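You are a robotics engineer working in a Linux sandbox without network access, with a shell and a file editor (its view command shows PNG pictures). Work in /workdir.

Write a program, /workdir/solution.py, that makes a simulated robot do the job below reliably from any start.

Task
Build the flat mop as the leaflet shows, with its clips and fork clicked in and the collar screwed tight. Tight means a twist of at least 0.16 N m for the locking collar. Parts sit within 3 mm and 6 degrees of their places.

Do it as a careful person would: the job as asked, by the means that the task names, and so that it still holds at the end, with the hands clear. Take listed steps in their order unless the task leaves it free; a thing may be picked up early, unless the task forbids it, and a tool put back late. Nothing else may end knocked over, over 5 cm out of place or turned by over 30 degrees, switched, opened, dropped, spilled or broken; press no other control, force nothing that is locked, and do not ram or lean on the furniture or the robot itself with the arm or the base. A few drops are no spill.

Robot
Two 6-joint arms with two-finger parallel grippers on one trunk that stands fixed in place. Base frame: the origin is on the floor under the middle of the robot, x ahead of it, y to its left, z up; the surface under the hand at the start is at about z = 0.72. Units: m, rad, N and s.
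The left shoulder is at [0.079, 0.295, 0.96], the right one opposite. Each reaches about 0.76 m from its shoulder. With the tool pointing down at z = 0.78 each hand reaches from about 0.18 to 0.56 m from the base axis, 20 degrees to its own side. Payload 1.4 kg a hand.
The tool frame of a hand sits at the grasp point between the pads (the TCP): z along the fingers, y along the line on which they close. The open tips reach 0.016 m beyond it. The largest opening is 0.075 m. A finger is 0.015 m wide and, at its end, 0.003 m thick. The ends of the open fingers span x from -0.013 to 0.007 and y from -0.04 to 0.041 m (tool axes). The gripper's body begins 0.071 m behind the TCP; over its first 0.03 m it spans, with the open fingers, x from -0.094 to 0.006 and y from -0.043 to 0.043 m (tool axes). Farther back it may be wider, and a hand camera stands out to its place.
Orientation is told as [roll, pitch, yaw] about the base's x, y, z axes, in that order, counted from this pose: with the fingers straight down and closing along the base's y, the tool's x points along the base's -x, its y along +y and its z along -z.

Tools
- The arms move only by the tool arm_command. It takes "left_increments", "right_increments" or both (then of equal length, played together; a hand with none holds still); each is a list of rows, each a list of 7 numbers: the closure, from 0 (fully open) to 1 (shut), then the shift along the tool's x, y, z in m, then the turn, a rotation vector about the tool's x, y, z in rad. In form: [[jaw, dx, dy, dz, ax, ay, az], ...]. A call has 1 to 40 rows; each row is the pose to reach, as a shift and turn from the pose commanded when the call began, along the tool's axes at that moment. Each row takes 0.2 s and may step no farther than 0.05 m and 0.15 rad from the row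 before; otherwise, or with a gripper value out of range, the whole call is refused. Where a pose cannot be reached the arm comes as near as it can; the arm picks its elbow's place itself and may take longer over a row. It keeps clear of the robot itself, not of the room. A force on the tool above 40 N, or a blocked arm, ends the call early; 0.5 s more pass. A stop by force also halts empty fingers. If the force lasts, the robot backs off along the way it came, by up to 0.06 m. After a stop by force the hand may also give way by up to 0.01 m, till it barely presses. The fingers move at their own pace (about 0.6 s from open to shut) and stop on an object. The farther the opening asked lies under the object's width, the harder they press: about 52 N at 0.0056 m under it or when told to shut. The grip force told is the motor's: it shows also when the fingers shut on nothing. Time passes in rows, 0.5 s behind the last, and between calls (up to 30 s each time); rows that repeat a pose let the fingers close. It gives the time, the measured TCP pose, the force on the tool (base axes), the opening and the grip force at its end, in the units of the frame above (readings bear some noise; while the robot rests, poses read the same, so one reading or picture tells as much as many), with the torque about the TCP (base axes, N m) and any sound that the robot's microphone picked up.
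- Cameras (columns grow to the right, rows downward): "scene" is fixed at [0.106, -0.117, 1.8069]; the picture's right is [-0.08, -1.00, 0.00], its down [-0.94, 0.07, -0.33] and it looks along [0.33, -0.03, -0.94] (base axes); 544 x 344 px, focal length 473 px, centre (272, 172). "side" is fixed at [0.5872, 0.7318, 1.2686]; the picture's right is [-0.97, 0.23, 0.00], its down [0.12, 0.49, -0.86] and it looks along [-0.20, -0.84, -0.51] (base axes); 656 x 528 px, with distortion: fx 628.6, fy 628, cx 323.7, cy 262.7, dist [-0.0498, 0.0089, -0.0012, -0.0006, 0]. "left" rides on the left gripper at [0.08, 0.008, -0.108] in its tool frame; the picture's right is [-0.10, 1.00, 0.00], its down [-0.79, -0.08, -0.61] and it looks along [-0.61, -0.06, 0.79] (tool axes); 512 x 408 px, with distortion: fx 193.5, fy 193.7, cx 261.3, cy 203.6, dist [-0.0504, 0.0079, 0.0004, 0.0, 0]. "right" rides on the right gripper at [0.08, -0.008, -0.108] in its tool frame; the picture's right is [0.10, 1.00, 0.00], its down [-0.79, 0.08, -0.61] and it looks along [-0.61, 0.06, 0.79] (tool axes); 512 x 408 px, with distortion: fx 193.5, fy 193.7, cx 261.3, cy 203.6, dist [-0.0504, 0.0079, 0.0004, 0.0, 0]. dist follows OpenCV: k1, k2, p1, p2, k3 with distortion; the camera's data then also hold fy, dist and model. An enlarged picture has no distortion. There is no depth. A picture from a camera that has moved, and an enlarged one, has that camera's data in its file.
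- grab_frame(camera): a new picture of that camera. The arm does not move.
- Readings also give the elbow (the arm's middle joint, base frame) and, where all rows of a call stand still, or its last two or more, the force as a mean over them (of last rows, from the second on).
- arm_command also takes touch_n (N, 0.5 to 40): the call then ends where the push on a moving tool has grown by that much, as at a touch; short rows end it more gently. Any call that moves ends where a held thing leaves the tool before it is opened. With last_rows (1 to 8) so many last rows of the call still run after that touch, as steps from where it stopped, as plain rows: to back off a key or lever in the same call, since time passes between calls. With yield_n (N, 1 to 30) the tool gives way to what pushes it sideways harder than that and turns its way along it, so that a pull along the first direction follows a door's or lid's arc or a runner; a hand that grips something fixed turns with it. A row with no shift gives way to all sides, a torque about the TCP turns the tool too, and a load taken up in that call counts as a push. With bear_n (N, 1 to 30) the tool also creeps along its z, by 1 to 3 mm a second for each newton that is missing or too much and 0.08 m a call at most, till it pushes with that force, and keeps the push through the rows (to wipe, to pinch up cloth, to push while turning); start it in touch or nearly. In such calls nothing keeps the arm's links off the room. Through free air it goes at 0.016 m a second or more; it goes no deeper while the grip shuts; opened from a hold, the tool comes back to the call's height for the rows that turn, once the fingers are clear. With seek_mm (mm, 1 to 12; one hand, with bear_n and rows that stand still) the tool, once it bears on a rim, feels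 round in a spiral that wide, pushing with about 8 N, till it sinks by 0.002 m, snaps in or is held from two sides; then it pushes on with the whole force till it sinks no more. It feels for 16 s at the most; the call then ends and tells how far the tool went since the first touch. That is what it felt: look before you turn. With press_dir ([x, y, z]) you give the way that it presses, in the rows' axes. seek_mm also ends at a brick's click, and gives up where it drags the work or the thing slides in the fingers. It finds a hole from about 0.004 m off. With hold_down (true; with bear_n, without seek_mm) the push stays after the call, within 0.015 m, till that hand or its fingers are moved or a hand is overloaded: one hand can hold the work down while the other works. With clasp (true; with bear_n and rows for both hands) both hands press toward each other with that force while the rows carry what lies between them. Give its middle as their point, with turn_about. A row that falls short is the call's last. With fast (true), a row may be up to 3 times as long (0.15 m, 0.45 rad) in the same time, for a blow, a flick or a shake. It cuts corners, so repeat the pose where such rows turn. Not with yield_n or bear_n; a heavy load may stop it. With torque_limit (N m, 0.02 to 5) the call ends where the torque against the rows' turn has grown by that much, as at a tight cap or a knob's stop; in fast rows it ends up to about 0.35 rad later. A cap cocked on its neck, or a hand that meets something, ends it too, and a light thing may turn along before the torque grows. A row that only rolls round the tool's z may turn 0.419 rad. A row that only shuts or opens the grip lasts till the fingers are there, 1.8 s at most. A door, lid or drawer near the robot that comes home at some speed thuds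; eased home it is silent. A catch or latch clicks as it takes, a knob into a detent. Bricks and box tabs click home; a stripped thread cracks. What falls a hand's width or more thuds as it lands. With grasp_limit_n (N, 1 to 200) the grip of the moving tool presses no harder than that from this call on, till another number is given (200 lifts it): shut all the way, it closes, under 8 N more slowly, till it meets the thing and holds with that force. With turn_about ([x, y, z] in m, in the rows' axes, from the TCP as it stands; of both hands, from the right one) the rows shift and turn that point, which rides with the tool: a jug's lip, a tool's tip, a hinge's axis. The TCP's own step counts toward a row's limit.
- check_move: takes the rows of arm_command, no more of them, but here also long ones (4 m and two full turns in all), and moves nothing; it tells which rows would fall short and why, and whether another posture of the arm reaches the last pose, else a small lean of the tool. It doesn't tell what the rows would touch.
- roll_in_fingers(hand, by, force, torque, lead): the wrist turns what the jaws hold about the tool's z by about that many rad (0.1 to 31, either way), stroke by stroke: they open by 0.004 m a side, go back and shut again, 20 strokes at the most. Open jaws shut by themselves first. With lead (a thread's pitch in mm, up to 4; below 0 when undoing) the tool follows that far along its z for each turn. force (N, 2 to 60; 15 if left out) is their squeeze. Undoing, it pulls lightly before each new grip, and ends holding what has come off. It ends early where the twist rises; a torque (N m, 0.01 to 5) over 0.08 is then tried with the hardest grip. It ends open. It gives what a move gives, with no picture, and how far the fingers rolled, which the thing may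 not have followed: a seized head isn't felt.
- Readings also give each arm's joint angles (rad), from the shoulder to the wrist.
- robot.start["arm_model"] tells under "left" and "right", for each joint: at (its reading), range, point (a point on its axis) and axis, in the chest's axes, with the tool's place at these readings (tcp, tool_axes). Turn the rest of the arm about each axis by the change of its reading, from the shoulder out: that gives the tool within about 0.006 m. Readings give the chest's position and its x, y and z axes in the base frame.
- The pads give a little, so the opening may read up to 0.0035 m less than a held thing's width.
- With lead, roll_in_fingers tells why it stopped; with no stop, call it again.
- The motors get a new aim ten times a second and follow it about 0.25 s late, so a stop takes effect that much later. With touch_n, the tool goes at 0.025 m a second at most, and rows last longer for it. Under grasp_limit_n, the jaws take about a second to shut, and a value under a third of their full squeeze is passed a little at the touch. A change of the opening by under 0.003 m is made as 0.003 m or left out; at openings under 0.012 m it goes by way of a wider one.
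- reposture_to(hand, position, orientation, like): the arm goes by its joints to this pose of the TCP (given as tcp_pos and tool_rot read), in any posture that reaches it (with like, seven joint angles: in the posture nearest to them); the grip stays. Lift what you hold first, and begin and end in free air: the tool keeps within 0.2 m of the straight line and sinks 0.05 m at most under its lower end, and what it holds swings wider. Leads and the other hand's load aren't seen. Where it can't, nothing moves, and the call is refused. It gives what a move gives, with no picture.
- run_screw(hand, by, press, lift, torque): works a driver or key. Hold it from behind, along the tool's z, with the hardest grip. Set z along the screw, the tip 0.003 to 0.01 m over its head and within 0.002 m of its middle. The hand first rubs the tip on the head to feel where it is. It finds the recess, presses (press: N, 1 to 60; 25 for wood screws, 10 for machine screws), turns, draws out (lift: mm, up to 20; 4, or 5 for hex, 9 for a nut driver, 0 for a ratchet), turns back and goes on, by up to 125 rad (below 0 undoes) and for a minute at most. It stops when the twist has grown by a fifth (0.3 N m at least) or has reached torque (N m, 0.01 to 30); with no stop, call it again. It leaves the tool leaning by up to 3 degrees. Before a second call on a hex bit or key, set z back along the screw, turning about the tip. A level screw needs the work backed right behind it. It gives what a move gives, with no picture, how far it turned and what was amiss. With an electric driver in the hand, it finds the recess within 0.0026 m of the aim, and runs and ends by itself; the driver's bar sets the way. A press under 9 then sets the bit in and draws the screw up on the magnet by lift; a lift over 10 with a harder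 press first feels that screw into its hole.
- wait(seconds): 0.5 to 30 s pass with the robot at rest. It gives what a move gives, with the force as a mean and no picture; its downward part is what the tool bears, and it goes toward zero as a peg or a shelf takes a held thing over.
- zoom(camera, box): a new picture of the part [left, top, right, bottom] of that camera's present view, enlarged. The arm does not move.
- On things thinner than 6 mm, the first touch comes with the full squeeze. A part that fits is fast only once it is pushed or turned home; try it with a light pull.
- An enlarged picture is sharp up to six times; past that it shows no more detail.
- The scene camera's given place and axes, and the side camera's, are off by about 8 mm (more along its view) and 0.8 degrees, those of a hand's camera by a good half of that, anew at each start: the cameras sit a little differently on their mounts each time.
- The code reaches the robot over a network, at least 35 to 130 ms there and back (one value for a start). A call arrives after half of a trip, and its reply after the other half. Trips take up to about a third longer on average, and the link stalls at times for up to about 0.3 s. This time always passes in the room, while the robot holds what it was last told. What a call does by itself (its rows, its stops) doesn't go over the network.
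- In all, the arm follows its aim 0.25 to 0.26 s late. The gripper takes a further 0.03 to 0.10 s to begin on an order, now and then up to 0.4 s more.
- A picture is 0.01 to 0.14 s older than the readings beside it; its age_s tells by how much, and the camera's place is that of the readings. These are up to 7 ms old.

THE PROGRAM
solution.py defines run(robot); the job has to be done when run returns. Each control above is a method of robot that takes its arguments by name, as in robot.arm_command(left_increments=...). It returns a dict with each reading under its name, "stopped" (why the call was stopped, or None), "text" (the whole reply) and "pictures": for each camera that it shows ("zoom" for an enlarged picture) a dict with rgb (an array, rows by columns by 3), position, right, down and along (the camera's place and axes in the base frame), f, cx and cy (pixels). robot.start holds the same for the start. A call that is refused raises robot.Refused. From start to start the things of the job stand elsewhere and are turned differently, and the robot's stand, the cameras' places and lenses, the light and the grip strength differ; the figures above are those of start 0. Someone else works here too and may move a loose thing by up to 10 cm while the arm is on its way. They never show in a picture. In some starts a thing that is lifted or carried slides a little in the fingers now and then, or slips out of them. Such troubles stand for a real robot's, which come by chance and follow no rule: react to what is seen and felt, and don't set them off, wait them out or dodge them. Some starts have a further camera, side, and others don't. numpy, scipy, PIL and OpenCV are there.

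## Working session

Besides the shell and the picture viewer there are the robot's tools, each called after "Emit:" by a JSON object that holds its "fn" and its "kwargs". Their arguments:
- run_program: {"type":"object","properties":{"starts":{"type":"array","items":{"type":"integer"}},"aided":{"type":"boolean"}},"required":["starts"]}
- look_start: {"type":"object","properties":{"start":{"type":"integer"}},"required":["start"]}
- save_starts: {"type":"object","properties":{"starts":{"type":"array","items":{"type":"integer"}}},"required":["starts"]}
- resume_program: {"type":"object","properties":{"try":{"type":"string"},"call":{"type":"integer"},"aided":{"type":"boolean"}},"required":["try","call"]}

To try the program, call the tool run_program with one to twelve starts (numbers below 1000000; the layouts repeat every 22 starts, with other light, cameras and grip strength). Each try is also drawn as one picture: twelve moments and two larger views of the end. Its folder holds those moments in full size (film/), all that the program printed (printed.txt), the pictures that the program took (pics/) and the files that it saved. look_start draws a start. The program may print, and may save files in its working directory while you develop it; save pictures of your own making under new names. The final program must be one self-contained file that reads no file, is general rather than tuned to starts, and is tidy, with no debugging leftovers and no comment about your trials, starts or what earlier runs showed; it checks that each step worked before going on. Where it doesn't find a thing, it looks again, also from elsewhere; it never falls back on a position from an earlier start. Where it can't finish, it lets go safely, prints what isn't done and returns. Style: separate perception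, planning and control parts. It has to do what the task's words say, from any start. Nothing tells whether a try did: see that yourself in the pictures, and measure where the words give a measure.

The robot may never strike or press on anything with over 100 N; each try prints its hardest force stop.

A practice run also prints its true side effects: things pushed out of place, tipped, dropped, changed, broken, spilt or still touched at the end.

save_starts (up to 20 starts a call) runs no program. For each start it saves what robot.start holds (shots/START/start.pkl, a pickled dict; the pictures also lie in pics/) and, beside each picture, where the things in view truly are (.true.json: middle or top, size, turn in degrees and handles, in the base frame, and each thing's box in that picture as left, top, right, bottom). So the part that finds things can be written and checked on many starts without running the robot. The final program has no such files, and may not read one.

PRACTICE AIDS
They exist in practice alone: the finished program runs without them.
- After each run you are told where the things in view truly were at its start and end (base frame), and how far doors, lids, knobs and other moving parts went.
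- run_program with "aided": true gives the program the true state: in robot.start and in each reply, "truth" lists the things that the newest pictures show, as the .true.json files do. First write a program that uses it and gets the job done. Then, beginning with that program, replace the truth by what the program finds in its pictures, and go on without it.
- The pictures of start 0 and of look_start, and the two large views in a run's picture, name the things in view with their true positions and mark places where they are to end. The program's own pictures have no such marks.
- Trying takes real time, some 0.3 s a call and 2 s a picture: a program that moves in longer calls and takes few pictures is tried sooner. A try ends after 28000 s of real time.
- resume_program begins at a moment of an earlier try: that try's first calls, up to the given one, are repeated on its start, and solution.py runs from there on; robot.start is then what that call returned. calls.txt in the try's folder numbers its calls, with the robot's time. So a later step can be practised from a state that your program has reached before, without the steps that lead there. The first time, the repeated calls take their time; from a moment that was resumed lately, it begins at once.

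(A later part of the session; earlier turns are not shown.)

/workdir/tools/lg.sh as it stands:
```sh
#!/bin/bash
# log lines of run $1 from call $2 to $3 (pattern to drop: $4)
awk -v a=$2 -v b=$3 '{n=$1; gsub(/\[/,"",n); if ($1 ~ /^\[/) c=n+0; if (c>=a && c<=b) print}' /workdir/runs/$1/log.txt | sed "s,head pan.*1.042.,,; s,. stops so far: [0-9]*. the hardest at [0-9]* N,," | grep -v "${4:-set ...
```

Emit:
{"fn": "resume_program", "kwargs": {"try": "033_start27", "call": 393, "aided": true}}

```text
start 27: the program ran to its end; ended at 1010 s after 220 calls; force stops 0; side effects: none; picture: runs/035_start27/film.png
truly, at the start (base frame, m): mop plate middle [0.41, -0.107, 0.729], turned -168.0 degrees; handle socket middle [0.645, -0.304, 0.759], turned -56.0 degrees; pivot pin middle [0.614, -0.088, 0.728], turned -143.0 degrees; handle tube middle [0.481, -0.281, 0.834], turned -56.0 degrees; cloth clip middle [0.5, 0.135, 0.73], turned -147.0 degrees; cloth clip middle [0.541, 0.057, 0.73], turned 12.0 degrees; cloth clip middle [0.621, 0.058, 0.73], turned -107.0 degrees; cloth clip middle [0.575, 0.198, 0.73], turned -5.0 degrees; swivel fork middle [0.367, 0.061, 0.736], turned 71.0 degrees; locking collar middle [0.305, -0.238, 0.733], turned -25.0 degrees; brown card box right back ear middle [0.422, 0.578, 0.721], turned to 0.0 degrees (shut 90.0, open 0.0); brown card box right lid wing middle [0.432, 0.471, 0.721], turned to 0.0 degrees (shut 90.0, open 0.0); handle stand middle [0.481, -0.281, 0.745], turned -56.0 degrees; brown card box right side middle [0.422, 0.687, 0.721], turned to 0.0 degrees (shut 90.0, open 0.0); brown card box lid middle [0.533, 0.474, 0.721], turned to 0.0 degrees (shut 90.0, open 0.0); brown card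 box back wall middle [0.533, 0.578, 0.721], turned to -0.0 degrees (shut 90.0, open 0.0)
truly, at the end (base frame, m): mop plate middle [0.417, -0.11, 0.729], turned -168.0 degrees; handle socket middle [0.417, -0.11, 0.783], turned 13.0 degrees; pivot pin middle [0.4, -0.114, 0.761], turned -167.0 degrees; handle tube middle [0.481, -0.281, 0.834], turned -56.0 degrees; cloth clip middle [0.505, -0.069, 0.739], turned -74.0 degrees; cloth clip middle [0.514, -0.114, 0.739], turned -53.0 degrees; cloth clip middle [0.328, -0.152, 0.739], turned -173.0 degrees; cloth clip middle [0.319, -0.107, 0.739], turned 159.0 degrees; swivel fork middle [0.417, -0.11, 0.751], turned 13.0 degrees; locking collar middle [0.305, -0.238, 0.733], turned -25.0 degrees; handle stand middle [0.481, -0.281, 0.745], turned -56.0 degrees; brown card box right lid wing middle [0.432, 0.471, 0.721], turned to 0.0 degrees (shut 90.0, open 0.0); brown card box right back ear middle [0.422, 0.578, 0.721], turned to 0.0 degrees (shut 90.0, open 0.0); brown card box lid flap middle [0.533, 0.375, 0.721], turned to 0.0 degrees (shut 90.0, open 0.0); brown card box lid middle [0.533, 0.474, 0.721], turned to 0.0 degrees (shut 90.0, open 0.0)
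truly, parts that move: brown card box right back ear turns from 90 (shut) to 0 (open) degrees: 0 at the start, 0 to 0 on the way, 0 at the end; brown card box right lid wing turns from 90 (shut) to 0 (open) degrees: 0 at the start, 0 to 0 on the way, 0 at the end; brown card box right side turns from 90 (shut) to 0 (open) degrees: 0 at the start, 0 to 0 on the way, 0 at the end; brown card box lid turns from 90 (shut) to 0 (open) degrees: 0 at the start, 0 to 0 on the way, 0 at the end; brown card box back wall turns from 90 (shut) to 0 (open) degrees: -0 at the start, -0 to -0 on the way, -0 at the end; brown card box lid flap turns from 90 (shut) to 0 (open) degrees: 0 at the start, 0 to 0 on the way, 0 at the end
```

```bash
cd /workdir; tools/lg.sh 035_start27 400 530 'fused\|slid?\|PRINT\|plate 0\|settle' 220
```

```text
[400] ~ [-49.78 0.76 -0.41] [0.13 0.13 -0.4] lead [5.48 2.12 6.94] F [0.61 0.49 -0.5] pi [0.351, -0.124, 0.764] y-168.0 t1 so [0.412, -0.111, 0.783] y14.0 t0 fo [0.412, -0.111, 0.751] y13.0 t0
[401] ~ [-51.99 -1.37 -1.93] [0.12 0.21 0.] lead [7.48 3.69 8.36] F [1.94 -0.5 0.1] pi [0.349, -0.126, 0.762] y-168.0 t2 so [0.412, -0.111, 0.783] y14.0 t0 fo [0.412, -0.111, 0.751] y13.0 t0
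[402] ~ [-49.21 -0.1 -1.29] [0.17 0.32 -0.09] lead [5.27 2.73 8.13] F [1.08 0.29 -1.2] pi [0.351, -0.124, 0.763] y-168.0 t2 so [0.412, -0.111, 0.783] y14.0 t0 fo [0.412, -0.111, 0.751] y13.0 t0
[403] ~ [-49.57 -0.32 0.42] [0.27 0.33 -0.1] lead [5.36 2.89 6.59] F [-0.45 -0.21 -0.9] pi [0.351, -0.125, 0.765] y-168.0 t2 so [0.412, -0.111, 0.783] y14.0 t0 fo [0.412, -0.111, 0.751] y13.0 t0
[404] ~ [-51.36 -0.78 -0.84] [0.28 0.21 -0.1] lead [7.06 3.21 7.75] F [1.19 -0.65 -0.8] pi [0.349, -0.125, 0.764] y-168.0 t2 so [0.412, -0.111, 0.783] y14.0 t0 fo [0.412, -0.111, 0.751] y13.0 t0
[404] lead [-15.81 -20.25 -4.25 -5.57 -32.4 3.01] run [1. -1. 1. -1. 1. 1.] q [0.6 0.32 2.42 -0.01 0.14 0.33] [6.27 4.57 7.75]
[405] load 0.82 0.66 n70 [0.82 0.32 -0.66 -0.01 -0.09 0.07] err [4.8 -0.1 -2.1] true [0.349, -0.125, 0.764] yaw -168.0 tilt 2
[406] line 1 [-1.09 -0.56 -0.53] [-0.18 -0.01 0.16]
[407] ~ [-50.47 -0.66 0.17] [0.21 0.25 -0.19] lead [6.55 3.49 7.17] F [0.47 -0.71 -0.9] pi [0.35, -0.125, 0.765] y-168.0 t2 so [0.412, -0.111, 0.783] y14.0 t0 fo [0.412, -0.111, 0.751] y13.0 t0
[408] ~ [-49.86 -0.31 0.34] [-0.25 0.11 -0.13] lead [5.74 3.07 6.75] F [1.24 0.05 -1.7] pi [0.351, -0.125, 0.765] y-168.0 t1 so [0.412, -0.111, 0.783] y14.0 t0 fo [0.412, -0.111, 0.751] y13.0 t0
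[409] ~ [-50.14 -0.96 -0.46] [0.05 0.36 -0.15] lead [6.11 3.82 7.13] F [0.98 0.82 -0.3] pi [0.351, -0.125, 0.764] y-168.0 t2 so [0.412, -0.111, 0.783] y14.0 t0 fo [0.412, -0.111, 0.751] y13.0 t0
[410] ~ [-50.41 -0.27 -0.47] [0.1 0.36 -0.12] lead [6.56 3.38 7.27] F [2.19 -1.26 0.2] pi [0.35, -0.125, 0.764] y-168.0 t2 so [0.412, -0.111, 0.783] y14.0 t0 fo [0.412, -0.111, 0.751] y13.0 t0
[410] lead [-13.85 -21.23 -1.22 -11.82 -31.89 1.05] run [1. -1. 1. -1. 1. 1.] q [0.6 0.32 2.42 -0.01 0.13 0.32] [5.75 4.62 7.27]
[411] load 0.83 0.65 n69 [0.82 0.26 -0.67 0.06 -0.04 0.2] err [4.5 0.3 -1.7] true [0.35, -0.125, 0.764] yaw -168.0 tilt 2
[412] line 2 [-0.18 -0.36 -0.29] [-0.01 -0.16 0.26]
[413] ~ [-41.09 -0.9 -1.24] [0.02 0.58 -0.24] lead [7.53 3.72 8.18] F [1.44 1.03 0.6] pi [0.359, -0.124, 0.763] y-168.0 t2 so [0.412, -0.111, 0.783] y14.0 t0 fo [0.412, -0.111, 0.751] y13.0 t0
[414] IN pin 6.000 lag 0.888 [1.44 1.03 0.6] [-40.89 -0.98 -0.57 0.18 0.61 -0.26]
[415] ~ [-35.54 -0.67 -1.16] [-0.06 0.2 0.09] lead [8.17 4.31 8.68] F [0.3 0.96 0.1] pi [0.364, -0.122, 0.763] y-168.0 t2 so [0.412, -0.111, 0.783] y14.0 t0 fo [0.412, -0.111, 0.751] y13.0 t0
[416] IN pin 12.000 lag 1.422 [0.3 0.96 0.1] [-35.42 -0.68 -0.59 0.02 0.18 0.12]
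[417] ~ [-28.44 -0.33 -0.78] [-0.05 0.31 -0.28] lead [9.22 4.37 8.91] F [1.71 0.88 -0.1] pi [0.371, -0.12, 0.763] y-168.0 t2 so [0.412, -0.111, 0.783] y14.0 t0 fo [0.412, -0.111, 0.751] y13.0 t0
[418] IN pin 20.000 lag 2.201 [1.71 0.88 -0.09] [-28.2 -0.34 -0.74 0.14 0.2 -0.27]
[419] ~ [-21.71 0.31 -0.95] [-0.19 0.47 -0.35] lead [11.75 3.75 9.78] F [1.94 0.01 -0.7] pi [0.377, -0.119, 0.763] y-168.0 t2 so [0.412, -0.111, 0.783] y14.0 t0 fo [0.412, -0.111, 0.751] y13.0 t0
[420] IN pin 29.000 lag 5.170 [1.94 0.01 -0.7] [-22.17 0.11 -1.01 -0.02 0.42 -0.41]
[421] ~ [-22.38 0.17 -0.94] [-0.24 0.7 -0.27] lead [6.78 3.11 7.67] F [1.57 -0.32 -0.8] pi [0.377, -0.119, 0.763] y-168.0 t2 so [0.412, -0.111, 0.783] y14.0 t0 fo [0.412, -0.111, 0.751] y13.0 t0
[422] ~ [-54.19 -1. -3.39] [-0.03 0.77 0.06] lead [6.43 4.53 9.82] F [-0.27 0.16 0.7] pi [0.347, -0.128, 0.761] y-168.0 t2 so [0.412, -0.111, 0.783] y14.0 t0 fo [0.412, -0.111, 0.751] y13.0 t0
[423] ~ [-42.08 501.87 262.67] [3.22 -9.71 8.57] lead [2.41 3.7 -11.1] F [-0.43 0.9 -0.2] pi [0.347, -0.128, 0.761] y-168.0 t2 so [0.412, -0.111, 0.783] y14.0 t0 fo [0.412, -0.111, 0.751] y13.0 t0
[424] ~ [-68.63 -3.17 -8.82] [-2.14 1.2 0.29] lead [5.14 3.47 8.46] F [-0.52 0.92 0.3] pi [0.334, -0.133, 0.755] y-168.0 t3 so [0.412, -0.111, 0.783] y14.0 t0 fo [0.412, -0.111, 0.751] y13.0 t0
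[425] ~ [-61.64 -3.1 -7.38] [-2.32 0.8 0.19] lead [6.24 3.36 7.19] F [1.04 -0.42 0.7] pi [0.34, -0.129, 0.757] y-168.0 t3 so [0.412, -0.111, 0.783] y14.0 t0 fo [0.412, -0.111, 0.751] y13.0 t0
[425] lead [-16.74 -21.95 -5.77 -1.68 -34.54 -1.01] run [1. -1. 1. -1. 1. 1.] q [0.61 0.3 2.44 -0.02 0.14 0.33] [5.43 4.55 7.19]
[426] load 0.79 0.69 n69 [0.76 0.32 -0.76 -0.05 0. 0.1] err [3.8 -0.6 -1.5] true [0.34, -0.129, 0.757] yaw -168.0 tilt 3
[427] line 0 [-11.57 -2.1 -7.58] [2.53 -0.07 -0.57]
[428] ~ [-50.04 0.02 0.22] [0.14 0.27 0.08] lead [6.3 2.79 7.32] F [1.77 0.66 0.] pi [0.35, -0.125, 0.764] y-168.0 t2 so [0.412, -0.111, 0.783] y14.0 t0 fo [0.412, -0.111, 0.751] y13.0 t0
[429] ~ [-50.29 -0.56 -0.47] [0.12 0.51 0.08] lead [6.56 3.27 7.71] F [1.86 0.13 0.7] pi [0.35, -0.126, 0.764] y-168.0 t2 so [0.412, -0.111, 0.783] y14.0 t0 fo [0.412, -0.111, 0.751] y13.0 t0
[430] ~ [-50.4 -1.34 0.57] [-0.07 0.16 0.21] lead [6.81 4.19 6.88] F [1.08 -0.73 -0.6] pi [0.35, -0.126, 0.765] y-168.0 t1 so [0.412, -0.111, 0.783] y14.0 t0 fo [0.412, -0.111, 0.751] y13.0 t0
[431] ~ [-49.89 -0.19 -0.48] [0.03 0.28 0.26] lead [6.39 3.36 7.7] F [0.96 0.21 -0.9] pi [0.35, -0.125, 0.764] y-168.0 t2 so [0.412, -0.111, 0.783] y14.0 t0 fo [0.412, -0.111, 0.751] y13.0 t0
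[431] lead [-16.06 -19.49 -5.9 -5.58 -34.98 6.7] run [1. -1. 1. -1. 1. 1.] q [0.59 0.32 2.42 -0.01 0.13 0.33] [5.6 4.56 7.7]
[432] load 0.85 0.67 n69 [0.84 0.32 -0.7 0.04 -0.06 0.09] err [4.7 -0. -1.7] true [0.35, -0.125, 0.764] yaw -168.0 tilt 2
[433] line 1 [-0.22 -0.29 -0.34] [0.19 0.1 -0.12]
[433] hop [1.1 0.]
[434] ~ [-49.76 -0.37 -1.47] [0.03 0.25 0.1] lead [6.26 3.47 7.21] F [-0.91 -1.45 1.8] pi [0.35, -0.125, 0.763] y-168.0 t2 so [0.412, -0.111, 0.783] y14.0 t0 fo [0.412, -0.111, 0.751] y13.0 t0
[434] lead [-15.58 -21.44 -3.62 -6.64 -33.15 5.13] run [1. -1. 1. -1. 1. 1.] q [0.59 0.32 2.42 -0.01 0.13 0.32] [5.44 4.65 7.21]
[435] ~ [-41.53 -0.64 -1.94] [-0.08 0.38 0.05] lead [8.04 3.49 7.81] F [1.35 0.13 -1.2] pi [0.359, -0.124, 0.762] y-168.0 t2 so [0.412, -0.111, 0.783] y14.0 t0 fo [0.412, -0.111, 0.751] y13.0 t0
[436] IN pin 6.000 lag 1.119 [1.36 0.13 -1.2] [-41.12 -0.64 -1.75 0.05 0.31 -0.21]
[437] ~ [-40.58 -0.98 -1.55] [-0.49 1.01 0.53] lead [13.38 3.97 7.66] F [4.45 0.3 -3.5] pi [0.359, -0.124, 0.763] y-167.0 t3 so [0.412, -0.111, 0.783] y14.0 t0 fo [0.412, -0.111, 0.751] y13.0 t0
[438] IN pin 12.000 lag 7.169 [4.45 0.32 -3.5] [-41.17 -0.98 -1.22 -0.42 0.99 0.73]
[439] ~ [-40.39 -0.44 -1.1] [-0.38 0.9 0.83] lead [5.71 2.72 7.22] F [-0.06 -0.8 0.5] pi [0.36, -0.123, 0.763] y-167.0 t2 so [0.412, -0.111, 0.783] y14.0 t0 fo [0.412, -0.111, 0.751] y13.0 t0
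[440] ~ [-54.23 -0.84 -1.64] [0.01 1.1 0.15] lead [5.48 3.69 7.69] F [-1.08 0.22 1.] pi [0.347, -0.128, 0.762] y-168.0 t3 so [0.412, -0.111, 0.783] y14.0 t0 fo [0.412, -0.111, 0.751] y13.0 t0
[441] ~ [-42.89 502.53 262.48] [3.18 -9.73 8.77] lead [2.28 3.61 -10.89] F [0.49 -0.61 -0.5] pi [0.347, -0.128, 0.762] y-168.0 t3 so [0.412, -0.111, 0.783] y14.0 t0 fo [0.412, -0.111, 0.751] y13.0 t0
[442] ~ [-70.26 -3.45 -8.67] [-2.11 1.52 0.39] lead [6.65 4.18 8.21] F [-0.82 -0.04 0.] pi [0.332, -0.133, 0.755] y-168.0 t4 so [0.412, -0.111, 0.783] y14.0 t0 fo [0.412, -0.111, 0.751] y13.0 t0
[443] ~ [-62.39 -2.7 -7.12] [-2.43 0.83 0.38] lead [6.9 3.43 6.94] F [0.55 0.19 0.6] pi [0.339, -0.13, 0.757] y-168.0 t3 so [0.412, -0.111, 0.783] y14.0 t0 fo [0.412, -0.111, 0.751] y13.0 t0
[443] lead [-18.27 -19.8 -7.07 -3.66 -35.88 -0.3] run [1. -1. 1. -1. 1. 1.] q [0.61 0.3 2.44 -0.02 0.14 0.33] [6.07 4.74 6.94]
[444] load 0.80 0.69 n69 [0.79 0.32 -0.78 -0.06 -0.02 0.1] err [4.2 0.1 -1.3] true [0.339, -0.13, 0.757] yaw -168.0 tilt 3
[445] line 0 [-12.18 -2.53 -7.27] [2.53 -0.15 -0.53]
[446] ~ [-49.08 -0.19 -1.29] [0.12 0.38 0.3] lead [5.97 3.24 8.42] F [-2.9 -1.25 2.3] pi [0.352, -0.125, 0.763] y-168.0 t2 so [0.412, -0.111, 0.783] y14.0 t0 fo [0.412, -0.111, 0.751] y13.0 t0
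[447] ~ [-49.81 0.52 0.14] [0.29 0.32 -0.03] lead [6.23 2.61 7.45] F [1.2 0.37 -0.8] pi [0.351, -0.124, 0.764] y-168.0 t2 so [0.412, -0.111, 0.783] y14.0 t0 fo [0.412, -0.111, 0.751] y13.0 t0
[448] ~ [-50.4 -0.56 -0.39] [-0.22 0.18 0.01] lead [6.78 3.44 7.88] F [1.26 0.66 -0.5] pi [0.35, -0.125, 0.764] y-168.0 t2 so [0.412, -0.111, 0.783] y14.0 t0 fo [0.412, -0.111, 0.751] y13.0 t0
[448] lead [-16.94 -22.52 -3.02 -7.25 -33.59 3.01] run [1. -1. 1. -1. 1. 1.] q [0.6 0.32 2.41 -0.01 0.14 0.33] [5.97 4.72 7.88]
[449] load 0.84 0.67 n69 [0.8 0.31 -0.66 0.05 -0.06 0.14] err [4.3 -0.4 -1.6] true [0.35, -0.125, 0.764] yaw -168.0 tilt 2
[450] line 1 [-0.61 -0.37 -0.09] [0.43 0.08 0.12]
[450] hop [-1.1 0.]
[451] ~ [-50.63 -1.29 0.16] [-0.58 0.12 -0.11] lead [6.6 3.87 8.27] F [1.18 -0.24 -0.9] pi [0.35, -0.126, 0.764] y-168.0 t2 so [0.412, -0.111, 0.783] y14.0 t0 fo [0.412, -0.111, 0.751] y13.0 t0
[452] ~ [-49.91 -0.99 2.29] [-0.25 0.01 -0.59] lead [5.83 3.71 6.37] F [1.04 0.1 -0.4] pi [0.351, -0.126, 0.767] y-169.0 t2 so [0.412, -0.111, 0.783] y14.0 t0 fo [0.412, -0.111, 0.751] y13.0 t0
[453] ~ [-50.73 -0.3 0.72] [-0.05 0.14 -0.26] lead [6.63 3.25 7.38] F [0.72 -0.45 -0.9] pi [0.35, -0.125, 0.765] y-168.0 t2 so [0.412, -0.111, 0.783] y14.0 t0 fo [0.412, -0.111, 0.751] y13.0 t0
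[453] lead [-15.12 -19.22 -3.66 -8.63 -34.38 -1.69] run [1. -1. 1. -1. 1. 1.] q [0.6 0.31 2.41 -0. 0.14 0.33] [5.85 4.51 7.38]
[454] ~ [-41.34 -0.58 -0.56] [-0.19 0.56 -0.2] lead [8.14 3.27 8.73] F [1.94 1.03 0.2] pi [0.359, -0.124, 0.764] y-168.0 t2 so [0.412, -0.111, 0.783] y14.0 t0 fo [0.412, -0.111, 0.751] y13.0 t0
[455] IN pin 6.000 lag 1.390 [1.95 1.03 0.2] [-41.39 -0.78 0.02 -0.17 0.57 -0.29]
[456] ~ [-36.6 -0.67 -0.37] [-0.24 0.35 0.14] lead [9.31 3.83 9.7] F [1.86 -0.38 -0.7] pi [0.363, -0.122, 0.764] y-168.0 t2 so [0.412, -0.111, 0.783] y14.0 t0 fo [0.412, -0.111, 0.751] y13.0 t0
[457] IN pin 12.000 lag 2.744 [1.86 -0.38 -0.7] [-36.74 -0.56 0.03 -0.2 0.39 0.07]
[458] ~ [-32.33 -0.26 -0.38] [-0.35 0.69 -0.38] lead [12.84 3.74 10.79] F [1.79 0.25 0.8] pi [0.367, -0.121, 0.764] y-168.0 t2 so [0.412, -0.111, 0.783] y14.0 t0 fo [0.412, -0.111, 0.751] y13.0 t0
[459] IN pin 20.000 lag 6.140 [1.78 0.24 0.8] [-32.14 -0.17 -0.32 -0.17 0.6 -0.38]
[460] ~ [-32.5 0.34 -0.45] [-0.35 0.86 -0.16] lead [6.76 2.7 7.23] F [0.94 0.62 0.2] pi [0.367, -0.121, 0.764] y-168.0 t2 so [0.412, -0.111, 0.783] y14.0 t0 fo [0.412, -0.111, 0.751] y13.0 t0
[461] ~ [-54.94 -1.23 -3.16] [-0.29 0.78 0.27] lead [6.96 4.28 9.23] F [-1.73 0.05 -0.2] pi [0.347, -0.128, 0.761] y-168.0 t2 so [0.412, -0.111, 0.783] y14.0 t0 fo [0.412, -0.111, 0.751] y13.0 t0
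[462] ~ [-41.8 502.28 262.46] [3.19 -9.73 8.59] lead [2.27 3.97 -10.88] F [0.06 -0.22 -0.7] pi [0.347, -0.128, 0.761] y-168.0 t2 so [0.412, -0.111, 0.783] y14.0 t0 fo [0.412, -0.111, 0.751] y13.0 t0
[463] ~ [-69.82 -3.98 -8.66] [-2.21 1.43 0.26] lead [6.43 4.85 8.25] F [0.08 0.39 0.7] pi [0.332, -0.134, 0.755] y-168.0 t4 so [0.412, -0.111, 0.783] y14.0 t0 fo [0.412, -0.111, 0.751] y13.0 t0
[464] ~ [-62.53 -2.6 -7.84] [-2.43 0.8 0.24] lead [7.27 3.47 7.68] F [0.77 0.76 -0.3] pi [0.339, -0.13, 0.756] y-168.0 t3 so [0.412, -0.111, 0.783] y14.0 t0 fo [0.412, -0.111, 0.751] y13.0 t0
[464] lead [-18.79 -21.54 -9.58 0.88 -36.5 -1.45] run [1. -1. 1. -1. 1. 1.] q [0.61 0.3 2.43 -0.02 0.14 0.33] [6.42 4.86 7.68]
[465] load 0.86 0.70 n70 [0.72 0.36 -0.61 -0.05 -0.13 0.11] err [3.9 0. -1.1] true [0.339, -0.13, 0.756] yaw -168.0 tilt 3
[466] line 0 [-12.11 -2.38 -8.22] [2.56 -0.01 -0.47]
[467] ~ [-48.79 -0.75 1.01] [0.07 -0.04 -0.08] lead [6.07 3.65 7.31] F [1.61 -0.63 -0.6] pi [0.351, -0.125, 0.765] y-168.0 t1 so [0.412, -0.111, 0.783] y14.0 t0 fo [0.412, -0.111, 0.751] y13.0 t0
[468] ~ [-49.82 -0.61 0.99] [0.35 0.5 0.35] lead [6.41 4.02 6.61] F [0.77 0.76 0.] pi [0.35, -0.126, 0.765] y-168.0 t2 so [0.412, -0.111, 0.783] y14.0 t0 fo [0.412, -0.111, 0.751] y13.0 t0
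[469] ~ [-49.43 0.79 -0.33] [0.12 0.29 -0.16] lead [6. 2.7 7.6] F [0.67 0.27 0.2] pi [0.35, -0.124, 0.764] y-168.0 t2 so [0.412, -0.111, 0.783] y14.0 t0 fo [0.412, -0.111, 0.751] y13.0 t0
[470] ~ [-49.64 0.55 -0.16] [0.21 0.37 0.28] lead [6.03 2.85 7.45] F [0.78 -0.16 -0.6] pi [0.35, -0.125, 0.764] y-168.0 t2 so [0.412, -0.111, 0.783] y14.0 t0 fo [0.412, -0.111, 0.751] y13.0 t0
[471] ~ [-50.78 0.9 -0.19] [0.13 -0.05 -0.05] lead [6.96 2.36 7.43] F [1.29 -0.67 -0.9] pi [0.349, -0.124, 0.764] y-168.0 t1 so [0.412, -0.111, 0.783] y14.0 t0 fo [0.412, -0.111, 0.751] y13.0 t0
[472] ~ [-50.75 -0.48 0.01] [0.13 -0.05 -0.16] lead [7.15 3.35 7.27] F [1.41 -0.08 -0.3] pi [0.349, -0.125, 0.764] y-168.0 t1 so [0.412, -0.111, 0.783] y14.0 t0 fo [0.412, -0.111, 0.751] y13.0 t0
[472] lead [-19.29 -17.42 -11.3 1.92 -36.84 -1.] run [1. -1. 1. -1. 1. 1.] q [0.59 0.32 2.41 -0. 0.13 0.33] [6.34 4.71 7.27]
[473] load 0.90 0.63 n69 [0.94 0.3 -0.92 0.01 0.01 0.11] err [4.3 -0.7 -1.] true [0.349, -0.125, 0.764] yaw -168.0 tilt 1
[474] line 1 [-1.43 -0.6 0.29] [0.03 0.07 0.25]
[474] hop [0. 1.]
[475] ~ [-51.52 -0.1 0.58] [0.11 0.31 -0.08] lead [6.75 3.47 6.92] F [0.78 -0.67 0.] pi [0.349, -0.125, 0.765] y-168.0 t2 so [0.412, -0.111, 0.783] y14.0 t0 fo [0.412, -0.111, 0.751] y13.0 t0
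[476] ~ [-51.24 1.49 0.67] [-0.14 0.06 -0.03] lead [6.73 2.07 6.76] F [1.27 -0.26 -0.9] pi [0.349, -0.123, 0.765] y-168.0 t1 so [0.412, -0.111, 0.783] y14.0 t0 fo [0.412, -0.111, 0.751] y13.0 t0
[477] ~ [-50.87 0.24 0.38] [0.13 0.01 -0.31] lead [6.54 3.06 6.9] F [2.16 0.07 -0.2] pi [0.35, -0.125, 0.764] y-168.0 t1 so [0.412, -0.111, 0.783] y14.0 t0 fo [0.412, -0.111, 0.751] y13.0 t0
[477] lead [-19.66 -18. -6.18 -4.82 -36.18 1.59] run [1. -1. 1. -1. 1. 1.] q [0.6 0.31 2.42 -0.01 0.14 0.33] [5.8 4.31 6.9]
[478] ~ [-41.41 -0.36 -0.31] [0.01 0.21 -0.25] lead [8.2 3.38 7.73] F [2.65 -0.03 -0.1] pi [0.359, -0.123, 0.764] y-168.0 t2 so [0.412, -0.111, 0.783] y14.0 t0 fo [0.412, -0.111, 0.751] y13.0 t0
[479] IN pin 6.000 lag 1.408 [2.65 -0.03 -0.1] [-41.41 -0.45 -0.11 0.09 0.19 -0.33]
[480] ~ [-34.26 0.17 -0.49] [0.01 0.1 -0.45] lead [7.05 3.42 8.52] F [1.39 0.33 -0.7] pi [0.366, -0.122, 0.764] y-168.0 t2 so [0.412, -0.111, 0.783] y14.0 t0 fo [0.412, -0.111, 0.751] y13.0 t0
[481] IN pin 12.000 lag 0.067 [1.39 0.33 -0.7] [-34.07 -0.05 -0.45 0.17 0.06 -0.49]
[482] ~ [-29.32 -0.65 -0.47] [-0.21 0.29 -0.03] lead [10.27 4.36 9.46] F [2.22 0.87 0.4] pi [0.37, -0.121, 0.764] y-168.0 t2 so [0.412, -0.111, 0.783] y14.0 t0 fo [0.412, -0.111, 0.751] y13.0 t0
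[483] IN pin 20.000 lag 3.619 [2.22 0.87 0.4] [-29.62 -0.47 -0.38 -0.06 0.26 -0.02]
[484] ~ [-21.65 0.1 -0.59] [-0.4 0.34 -0.35] lead [11.28 4.4 10.51] F [1.61 -0.13 0.4] pi [0.378, -0.119, 0.763] y-168.0 t2 so [0.412, -0.111, 0.783] y14.0 t0 fo [0.412, -0.111, 0.751] y13.0 t0
[485] IN pin 29.000 lag 4.616 [1.61 -0.13 0.4] [-21.62 -0.11 -0.78 -0.32 0.24 -0.35]
[486] ~ [-17.92 0.26 -0.87] [-0.31 0.47 -0.25] lead [13.54 4.31 12.07] F [2.57 0.59 0.1] pi [0.382, -0.118, 0.763] y-168.0 t2 so [0.412, -0.111, 0.783] y14.0 t0 fo [0.412, -0.111, 0.751] y13.0 t0
[487] IN pin 35.000 lag 7.021 [2.57 0.59 0.1] [-18.02 0.03 -0.83 -0.19 0.41 -0.29]
[488] ~ [-16.21 -0.35 -0.27] [-0.05 0.71 -0.34] lead [16.64 4.88 12.7] F [1.94 0.01 0.3] pi [0.383, -0.118, 0.763] y-168.0 t2 so [0.412, -0.111, 0.783] y14.0 t0 fo [0.412, -0.111, 0.751] y13.0 t0
[489] IN pin 40.000 lag 10.593 [1.94 0.01 0.3] [-16.59 -0.21 -0.64 0.06 0.71 -0.26]
[490] ~ [-17.82 -0.39 -0.65] [0.03 1.18 -0.1] lead [8.11 1.88 7.73] F [0.71 0.47 0.5] pi [0.382, -0.118, 0.763] y-168.0 t3 so [0.412, -0.111, 0.783] y14.0 t0 fo [0.412, -0.111, 0.751] y13.0 t0
[491] ~ [-54.71 -1.41 -2.23] [0.09 0.58 -0.2] lead [6.64 3.73 9.19] F [-1.59 -0.29 0.2] pi [0.347, -0.128, 0.762] y-168.0 t2 so [0.412, -0.112, 0.783] y14.0 t0 fo [0.412, -0.111, 0.751] y13.0 t0
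[492] ~ [-42.68 502.08 262.03] [3.19 -9.54 8.65] lead [2.44 3.93 -10.38] F [0.88 -0.18 -0.4] pi [0.347, -0.128, 0.762] y-168.0 t2 so [0.412, -0.112, 0.783] y14.0 t0 fo [0.412, -0.111, 0.751] y13.0 t0
[493] ~ [-69.16 -2.33 -8.04] [-2.16 1.24 0.55] lead [5.5 3.13 7.69] F [-0.51 0. 0.1] pi [0.334, -0.132, 0.755] y-168.0 t4 so [0.412, -0.112, 0.783] y14.0 t0 fo [0.412, -0.111, 0.751] y13.0 t0
[494] ~ [-61.6 -2.06 -7.69] [-2.38 0.83 0.13] lead [6.02 2.73 7.51] F [1.69 0.78 0.1] pi [0.34, -0.129, 0.756] y-168.0 t3 so [0.412, -0.112, 0.783] y14.0 t0 fo [0.412, -0.111, 0.751] y13.0 t0
[494] lead [-19.03 -24.99 -2.7 -3.29 -36.56 -4.05] run [1. -1. 1. -1. 1. 1.] q [0.61 0.3 2.43 -0.02 0.14 0.33] [5.35 3.88 7.51]
[495] load 0.77 0.70 n69 [0.63 0.33 -0.49 0.02 -0.1 0.11] err [4.3 0. -1.2] true [0.34, -0.129, 0.756] yaw -168.0 tilt 3
[496] line 0 [-10.55 -1.7 -8.33] [2.59 -0.06 -0.33]
[497] ~ [-50.21 -0.73 -0.23] [-0.23 0.16 0.] lead [6.15 2.88 8.23] F [0.9 0.43 0.2] pi [0.35, -0.125, 0.764] y-168.0 t2 so [0.412, -0.112, 0.783] y14.0 t0 fo [0.412, -0.111, 0.751] y13.0 t0
[498] ~ [-50.77 -0.2 1.06] [0.23 0.14 0.45] lead [6.77 2.84 7.04] F [0.41 0.53 0.] pi [0.349, -0.125, 0.765] y-168.0 t2 so [0.412, -0.112, 0.783] y14.0 t0 fo [0.412, -0.111, 0.751] y13.0 t0
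[499] ~ [-51.17 -1.37 0.2] [0.08 0.07 0.15] lead [7.43 3.97 7.55] F [1.41 -0.08 0.6] pi [0.349, -0.126, 0.765] y-168.0 t2 so [0.412, -0.112, 0.783] y14.0 t0 fo [0.412, -0.111, 0.751] y13.0 t0
[500] ~ [-49.76 -0.04 0.46] [0.35 -0.15 0.22] lead [6.33 3.04 7.3] F [1.82 0.45 -0.3] pi [0.35, -0.125, 0.765] y-168.0 t1 so [0.412, -0.112, 0.783] y14.0 t0 fo [0.412, -0.111, 0.751] y13.0 t0
[500] lead [-16.78 -17.85 -10.61 1.01 -34.78 4.67] run [1. -1. 1. -1. 1. 1.] q [0.59 0.32 2.41 -0.01 0.13 0.33] [5.6 4.23 7.3]
[501] load 0.91 0.63 n69 [0.93 0.29 -0.88 0.02 0. 0.1] err [4.2 -0.1 -1.4] true [0.35, -0.125, 0.765] yaw -168.0 tilt 1
[502] line 1 [-0.35 0.24 0.97] [-0.26 0.1 -0.12]
[503] ~ [-49.48 -0.9 -0.42] [0.16 0.45 -0.14] lead [6.2 3.88 7.64] F [1.51 -1.12 -0.9] pi [0.351, -0.126, 0.764] y-168.0 t2 so [0.412, -0.112, 0.783] y14.0 t0 fo [0.412, -0.111, 0.751] y13.0 t0
[504] ~ [-50.15 0.43 0.19] [0.08 0.15 -0.3] lead [6.95 2.78 6.97] F [2.14 -0.03 -1.] pi [0.35, -0.124, 0.764] y-168.0 t2 so [0.412, -0.112, 0.783] y14.0 t0 fo [0.412, -0.111, 0.751] y13.0 t0
[504] lead [-16.41 -21.03 -2.39 -10.5 -35.27 -0.84] run [1. -1. 1. -1. 1. 1.] q [0.59 0.32 2.42 -0.01 0.13 0.32] [6.26 4.1 6.97]
[505] load 0.91 0.63 n69 [0.89 0.3 -0.81 0.01 -0. 0.12] err [4.2 -0.7 -1.] true [0.35, -0.124, 0.764] yaw -168.0 tilt 2
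[506] line 2 [-0.06 0.26 -0.02] [0.06 -0.01 0.34]
[506] hop [0. -1.]
[507] ~ [-49.31 -0.16 -0.82] [0.13 0.31 -0.47] lead [5.93 3. 8.25] F [-0.26 -0.25 -0.4] pi [0.351, -0.125, 0.764] y-169.0 t2 so [0.412, -0.112, 0.783] y14.0 t0 fo [0.412, -0.111, 0.751] y13.0 t0
[508] ~ [-50.49 -0.74 -0.34] [0.12 0.38 -0.07] lead [6.7 3.44 7.91] F [1.45 -0.91 -2.6] pi [0.35, -0.125, 0.764] y-168.0 t2 so [0.412, -0.112, 0.783] y14.0 t0 fo [0.412, -0.111, 0.751] y13.0 t0
[508] lead [-15.11 -24.79 -1.61 -7.6 -31.9 2.55] run [1. -1. 1. -1. 1. 1.] q [0.59 0.32 2.41 -0.01 0.14 0.33] [5.88 4.71 7.91]
[509] ~ [-40.48 -0.77 -1.04] [0.05 0.57 -0.22] lead [7.24 3.19 8.77] F [0.75 0.15 0.1] pi [0.36, -0.124, 0.763] y-168.0 t2 so [0.412, -0.112, 0.783] y14.0 t0 fo [0.412, -0.111, 0.751] y13.0 t0
[510] IN pin 6.000 lag 0.433 [0.75 0.16 0.1] [-40.43 -0.78 -0.72 -0.07 0.51 -0.18]
[511] ~ [-34.73 -0.51 -0.35] [0.11 0.3 -0.16] lead [7.61 2.84 8.49] F [1.23 -0.45 0.] pi [0.365, -0.122, 0.764] y-168.0 t2 so [0.412, -0.112, 0.783] y14.0 t0 fo [0.412, -0.111, 0.751] y13.0 t0
[512] IN pin 12.000 lag 0.811 [1.23 -0.45 -0.] [-34.81 -0.39 -0.11 0.17 0.3 -0.17]
[513] ~ [-28.17 -0.55 -0.67] [0.1 0.32 -0.06] lead [9.05 2.59 8.58] F [1.29 -1.18 0.7] pi [0.372, -0.121, 0.763] y-168.0 t2 so [0.412, -0.112, 0.783] y14.0 t0 fo [0.412, -0.111, 0.751] y13.0 t0
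[514] IN pin 20.000 lag 2.196 [1.29 -1.19 0.7] [-28.2 -0.64 -0.59 0.27 0.26 -0.23]
[515] ~ [-19.47 -0.45 -0.61] [-0.16 0.39 0.04] lead [9.37 2.27 8.75] F [1.98 -0.31 0.8] pi [0.38, -0.119, 0.763] y-168.0 t2 so [0.412, -0.112, 0.783] y14.0 t0 fo [0.412, -0.111, 0.751] y13.0 t0
[516] IN pin 29.000 lag 2.715 [1.98 -0.31 0.8] [-19.71 -0.36 -0.82 -0.06 0.36 0.03]
[517] ~ [-14.47 -0.49 -0.97] [-0.22 0.51 0.] lead [10.14 1.97 9.49] F [0.8 -0.06 0.6] pi [0.385, -0.118, 0.763] y-168.0 t2 so [0.412, -0.112, 0.783] y14.0 t0 fo [0.412, -0.111, 0.751] y13.0 t0
[518] IN pin 35.000 lag 3.470 [0.8 -0.07 0.6] [-14.47 -0.72 -1.06 -0.07 0.44 -0.04]
[519] ~ [-10.93 -0.74 -1.1] [-0.27 0.57 -0.01] lead [11.61 1.98 10.23] F [2.07 1.1 0.1] pi [0.389, -0.117, 0.763] y-168.0 t2 so [0.412, -0.112, 0.783] y14.0 t0 fo [0.412, -0.111, 0.751] y13.0 t0
[520] IN pin 40.000 lag 4.814 [2.07 1.11 0.1] [-10.81 -0.63 -1.11 -0.1 0.54 0.06]
[521] ~ [-6.95 -0.54 -1.02] [-0.16 0.58 -0.01] lead [12.71 1.8 10.8] F [2.66 -0.96 0.1] pi [0.392, -0.116, 0.763] y-168.0 t2 so [0.412, -0.112, 0.783] y13.0 t0 fo [0.412, -0.111, 0.751] y13.0 t0
[522] IN pin 45.000 lag 6.223 [2.66 -0.95 0.1] [-7.22 -0.28 -1.07 -0.06 0.55 0.11]
[523] ~ [-4.55 -0.03 -0.99] [-0.39 1.85 0.55] lead [19.14 1.37 10.55] F [3.37 -0.48 -0.8] pi [0.395, -0.116, 0.763] y-167.0 t3 so [0.415, -0.111, 0.783] y13.0 t0 fo [0.415, -0.111, 0.751] y13.0 t0
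[523] LACK 4.582 [3.4 0.2 -0.8]
[524] ~ [-3.63 0.33 -0.21] [-0.33 1.62 0.57] lead [20.01 3.86 15.28] F [2.2 0.78 1.5] pi [0.395, -0.115, 0.763] y-167.0 t3 so [0.416, -0.111, 0.783] y13.0 t0 fo [0.416, -0.111, 0.751] y13.0 t0
[524] LACK 3.663 [2. 1.2 1.5] True
[525] ~ [-4.62 0.26 -0.69] [-0.4 1.85 0.83] lead [7.59 2.32 9.63] F [-0.14 -1.2 0.8] pi [0.395, -0.116, 0.763] y-167.0 t3 so [0.416, -0.111, 0.783] y13.0 t0 fo [0.416, -0.111, 0.751] y13.0 t0
[526] cmd right 1 {} F [-1.8 -0.7 -0.5] T [0.04 -0.02 -0.03] w 32.0 | 
```

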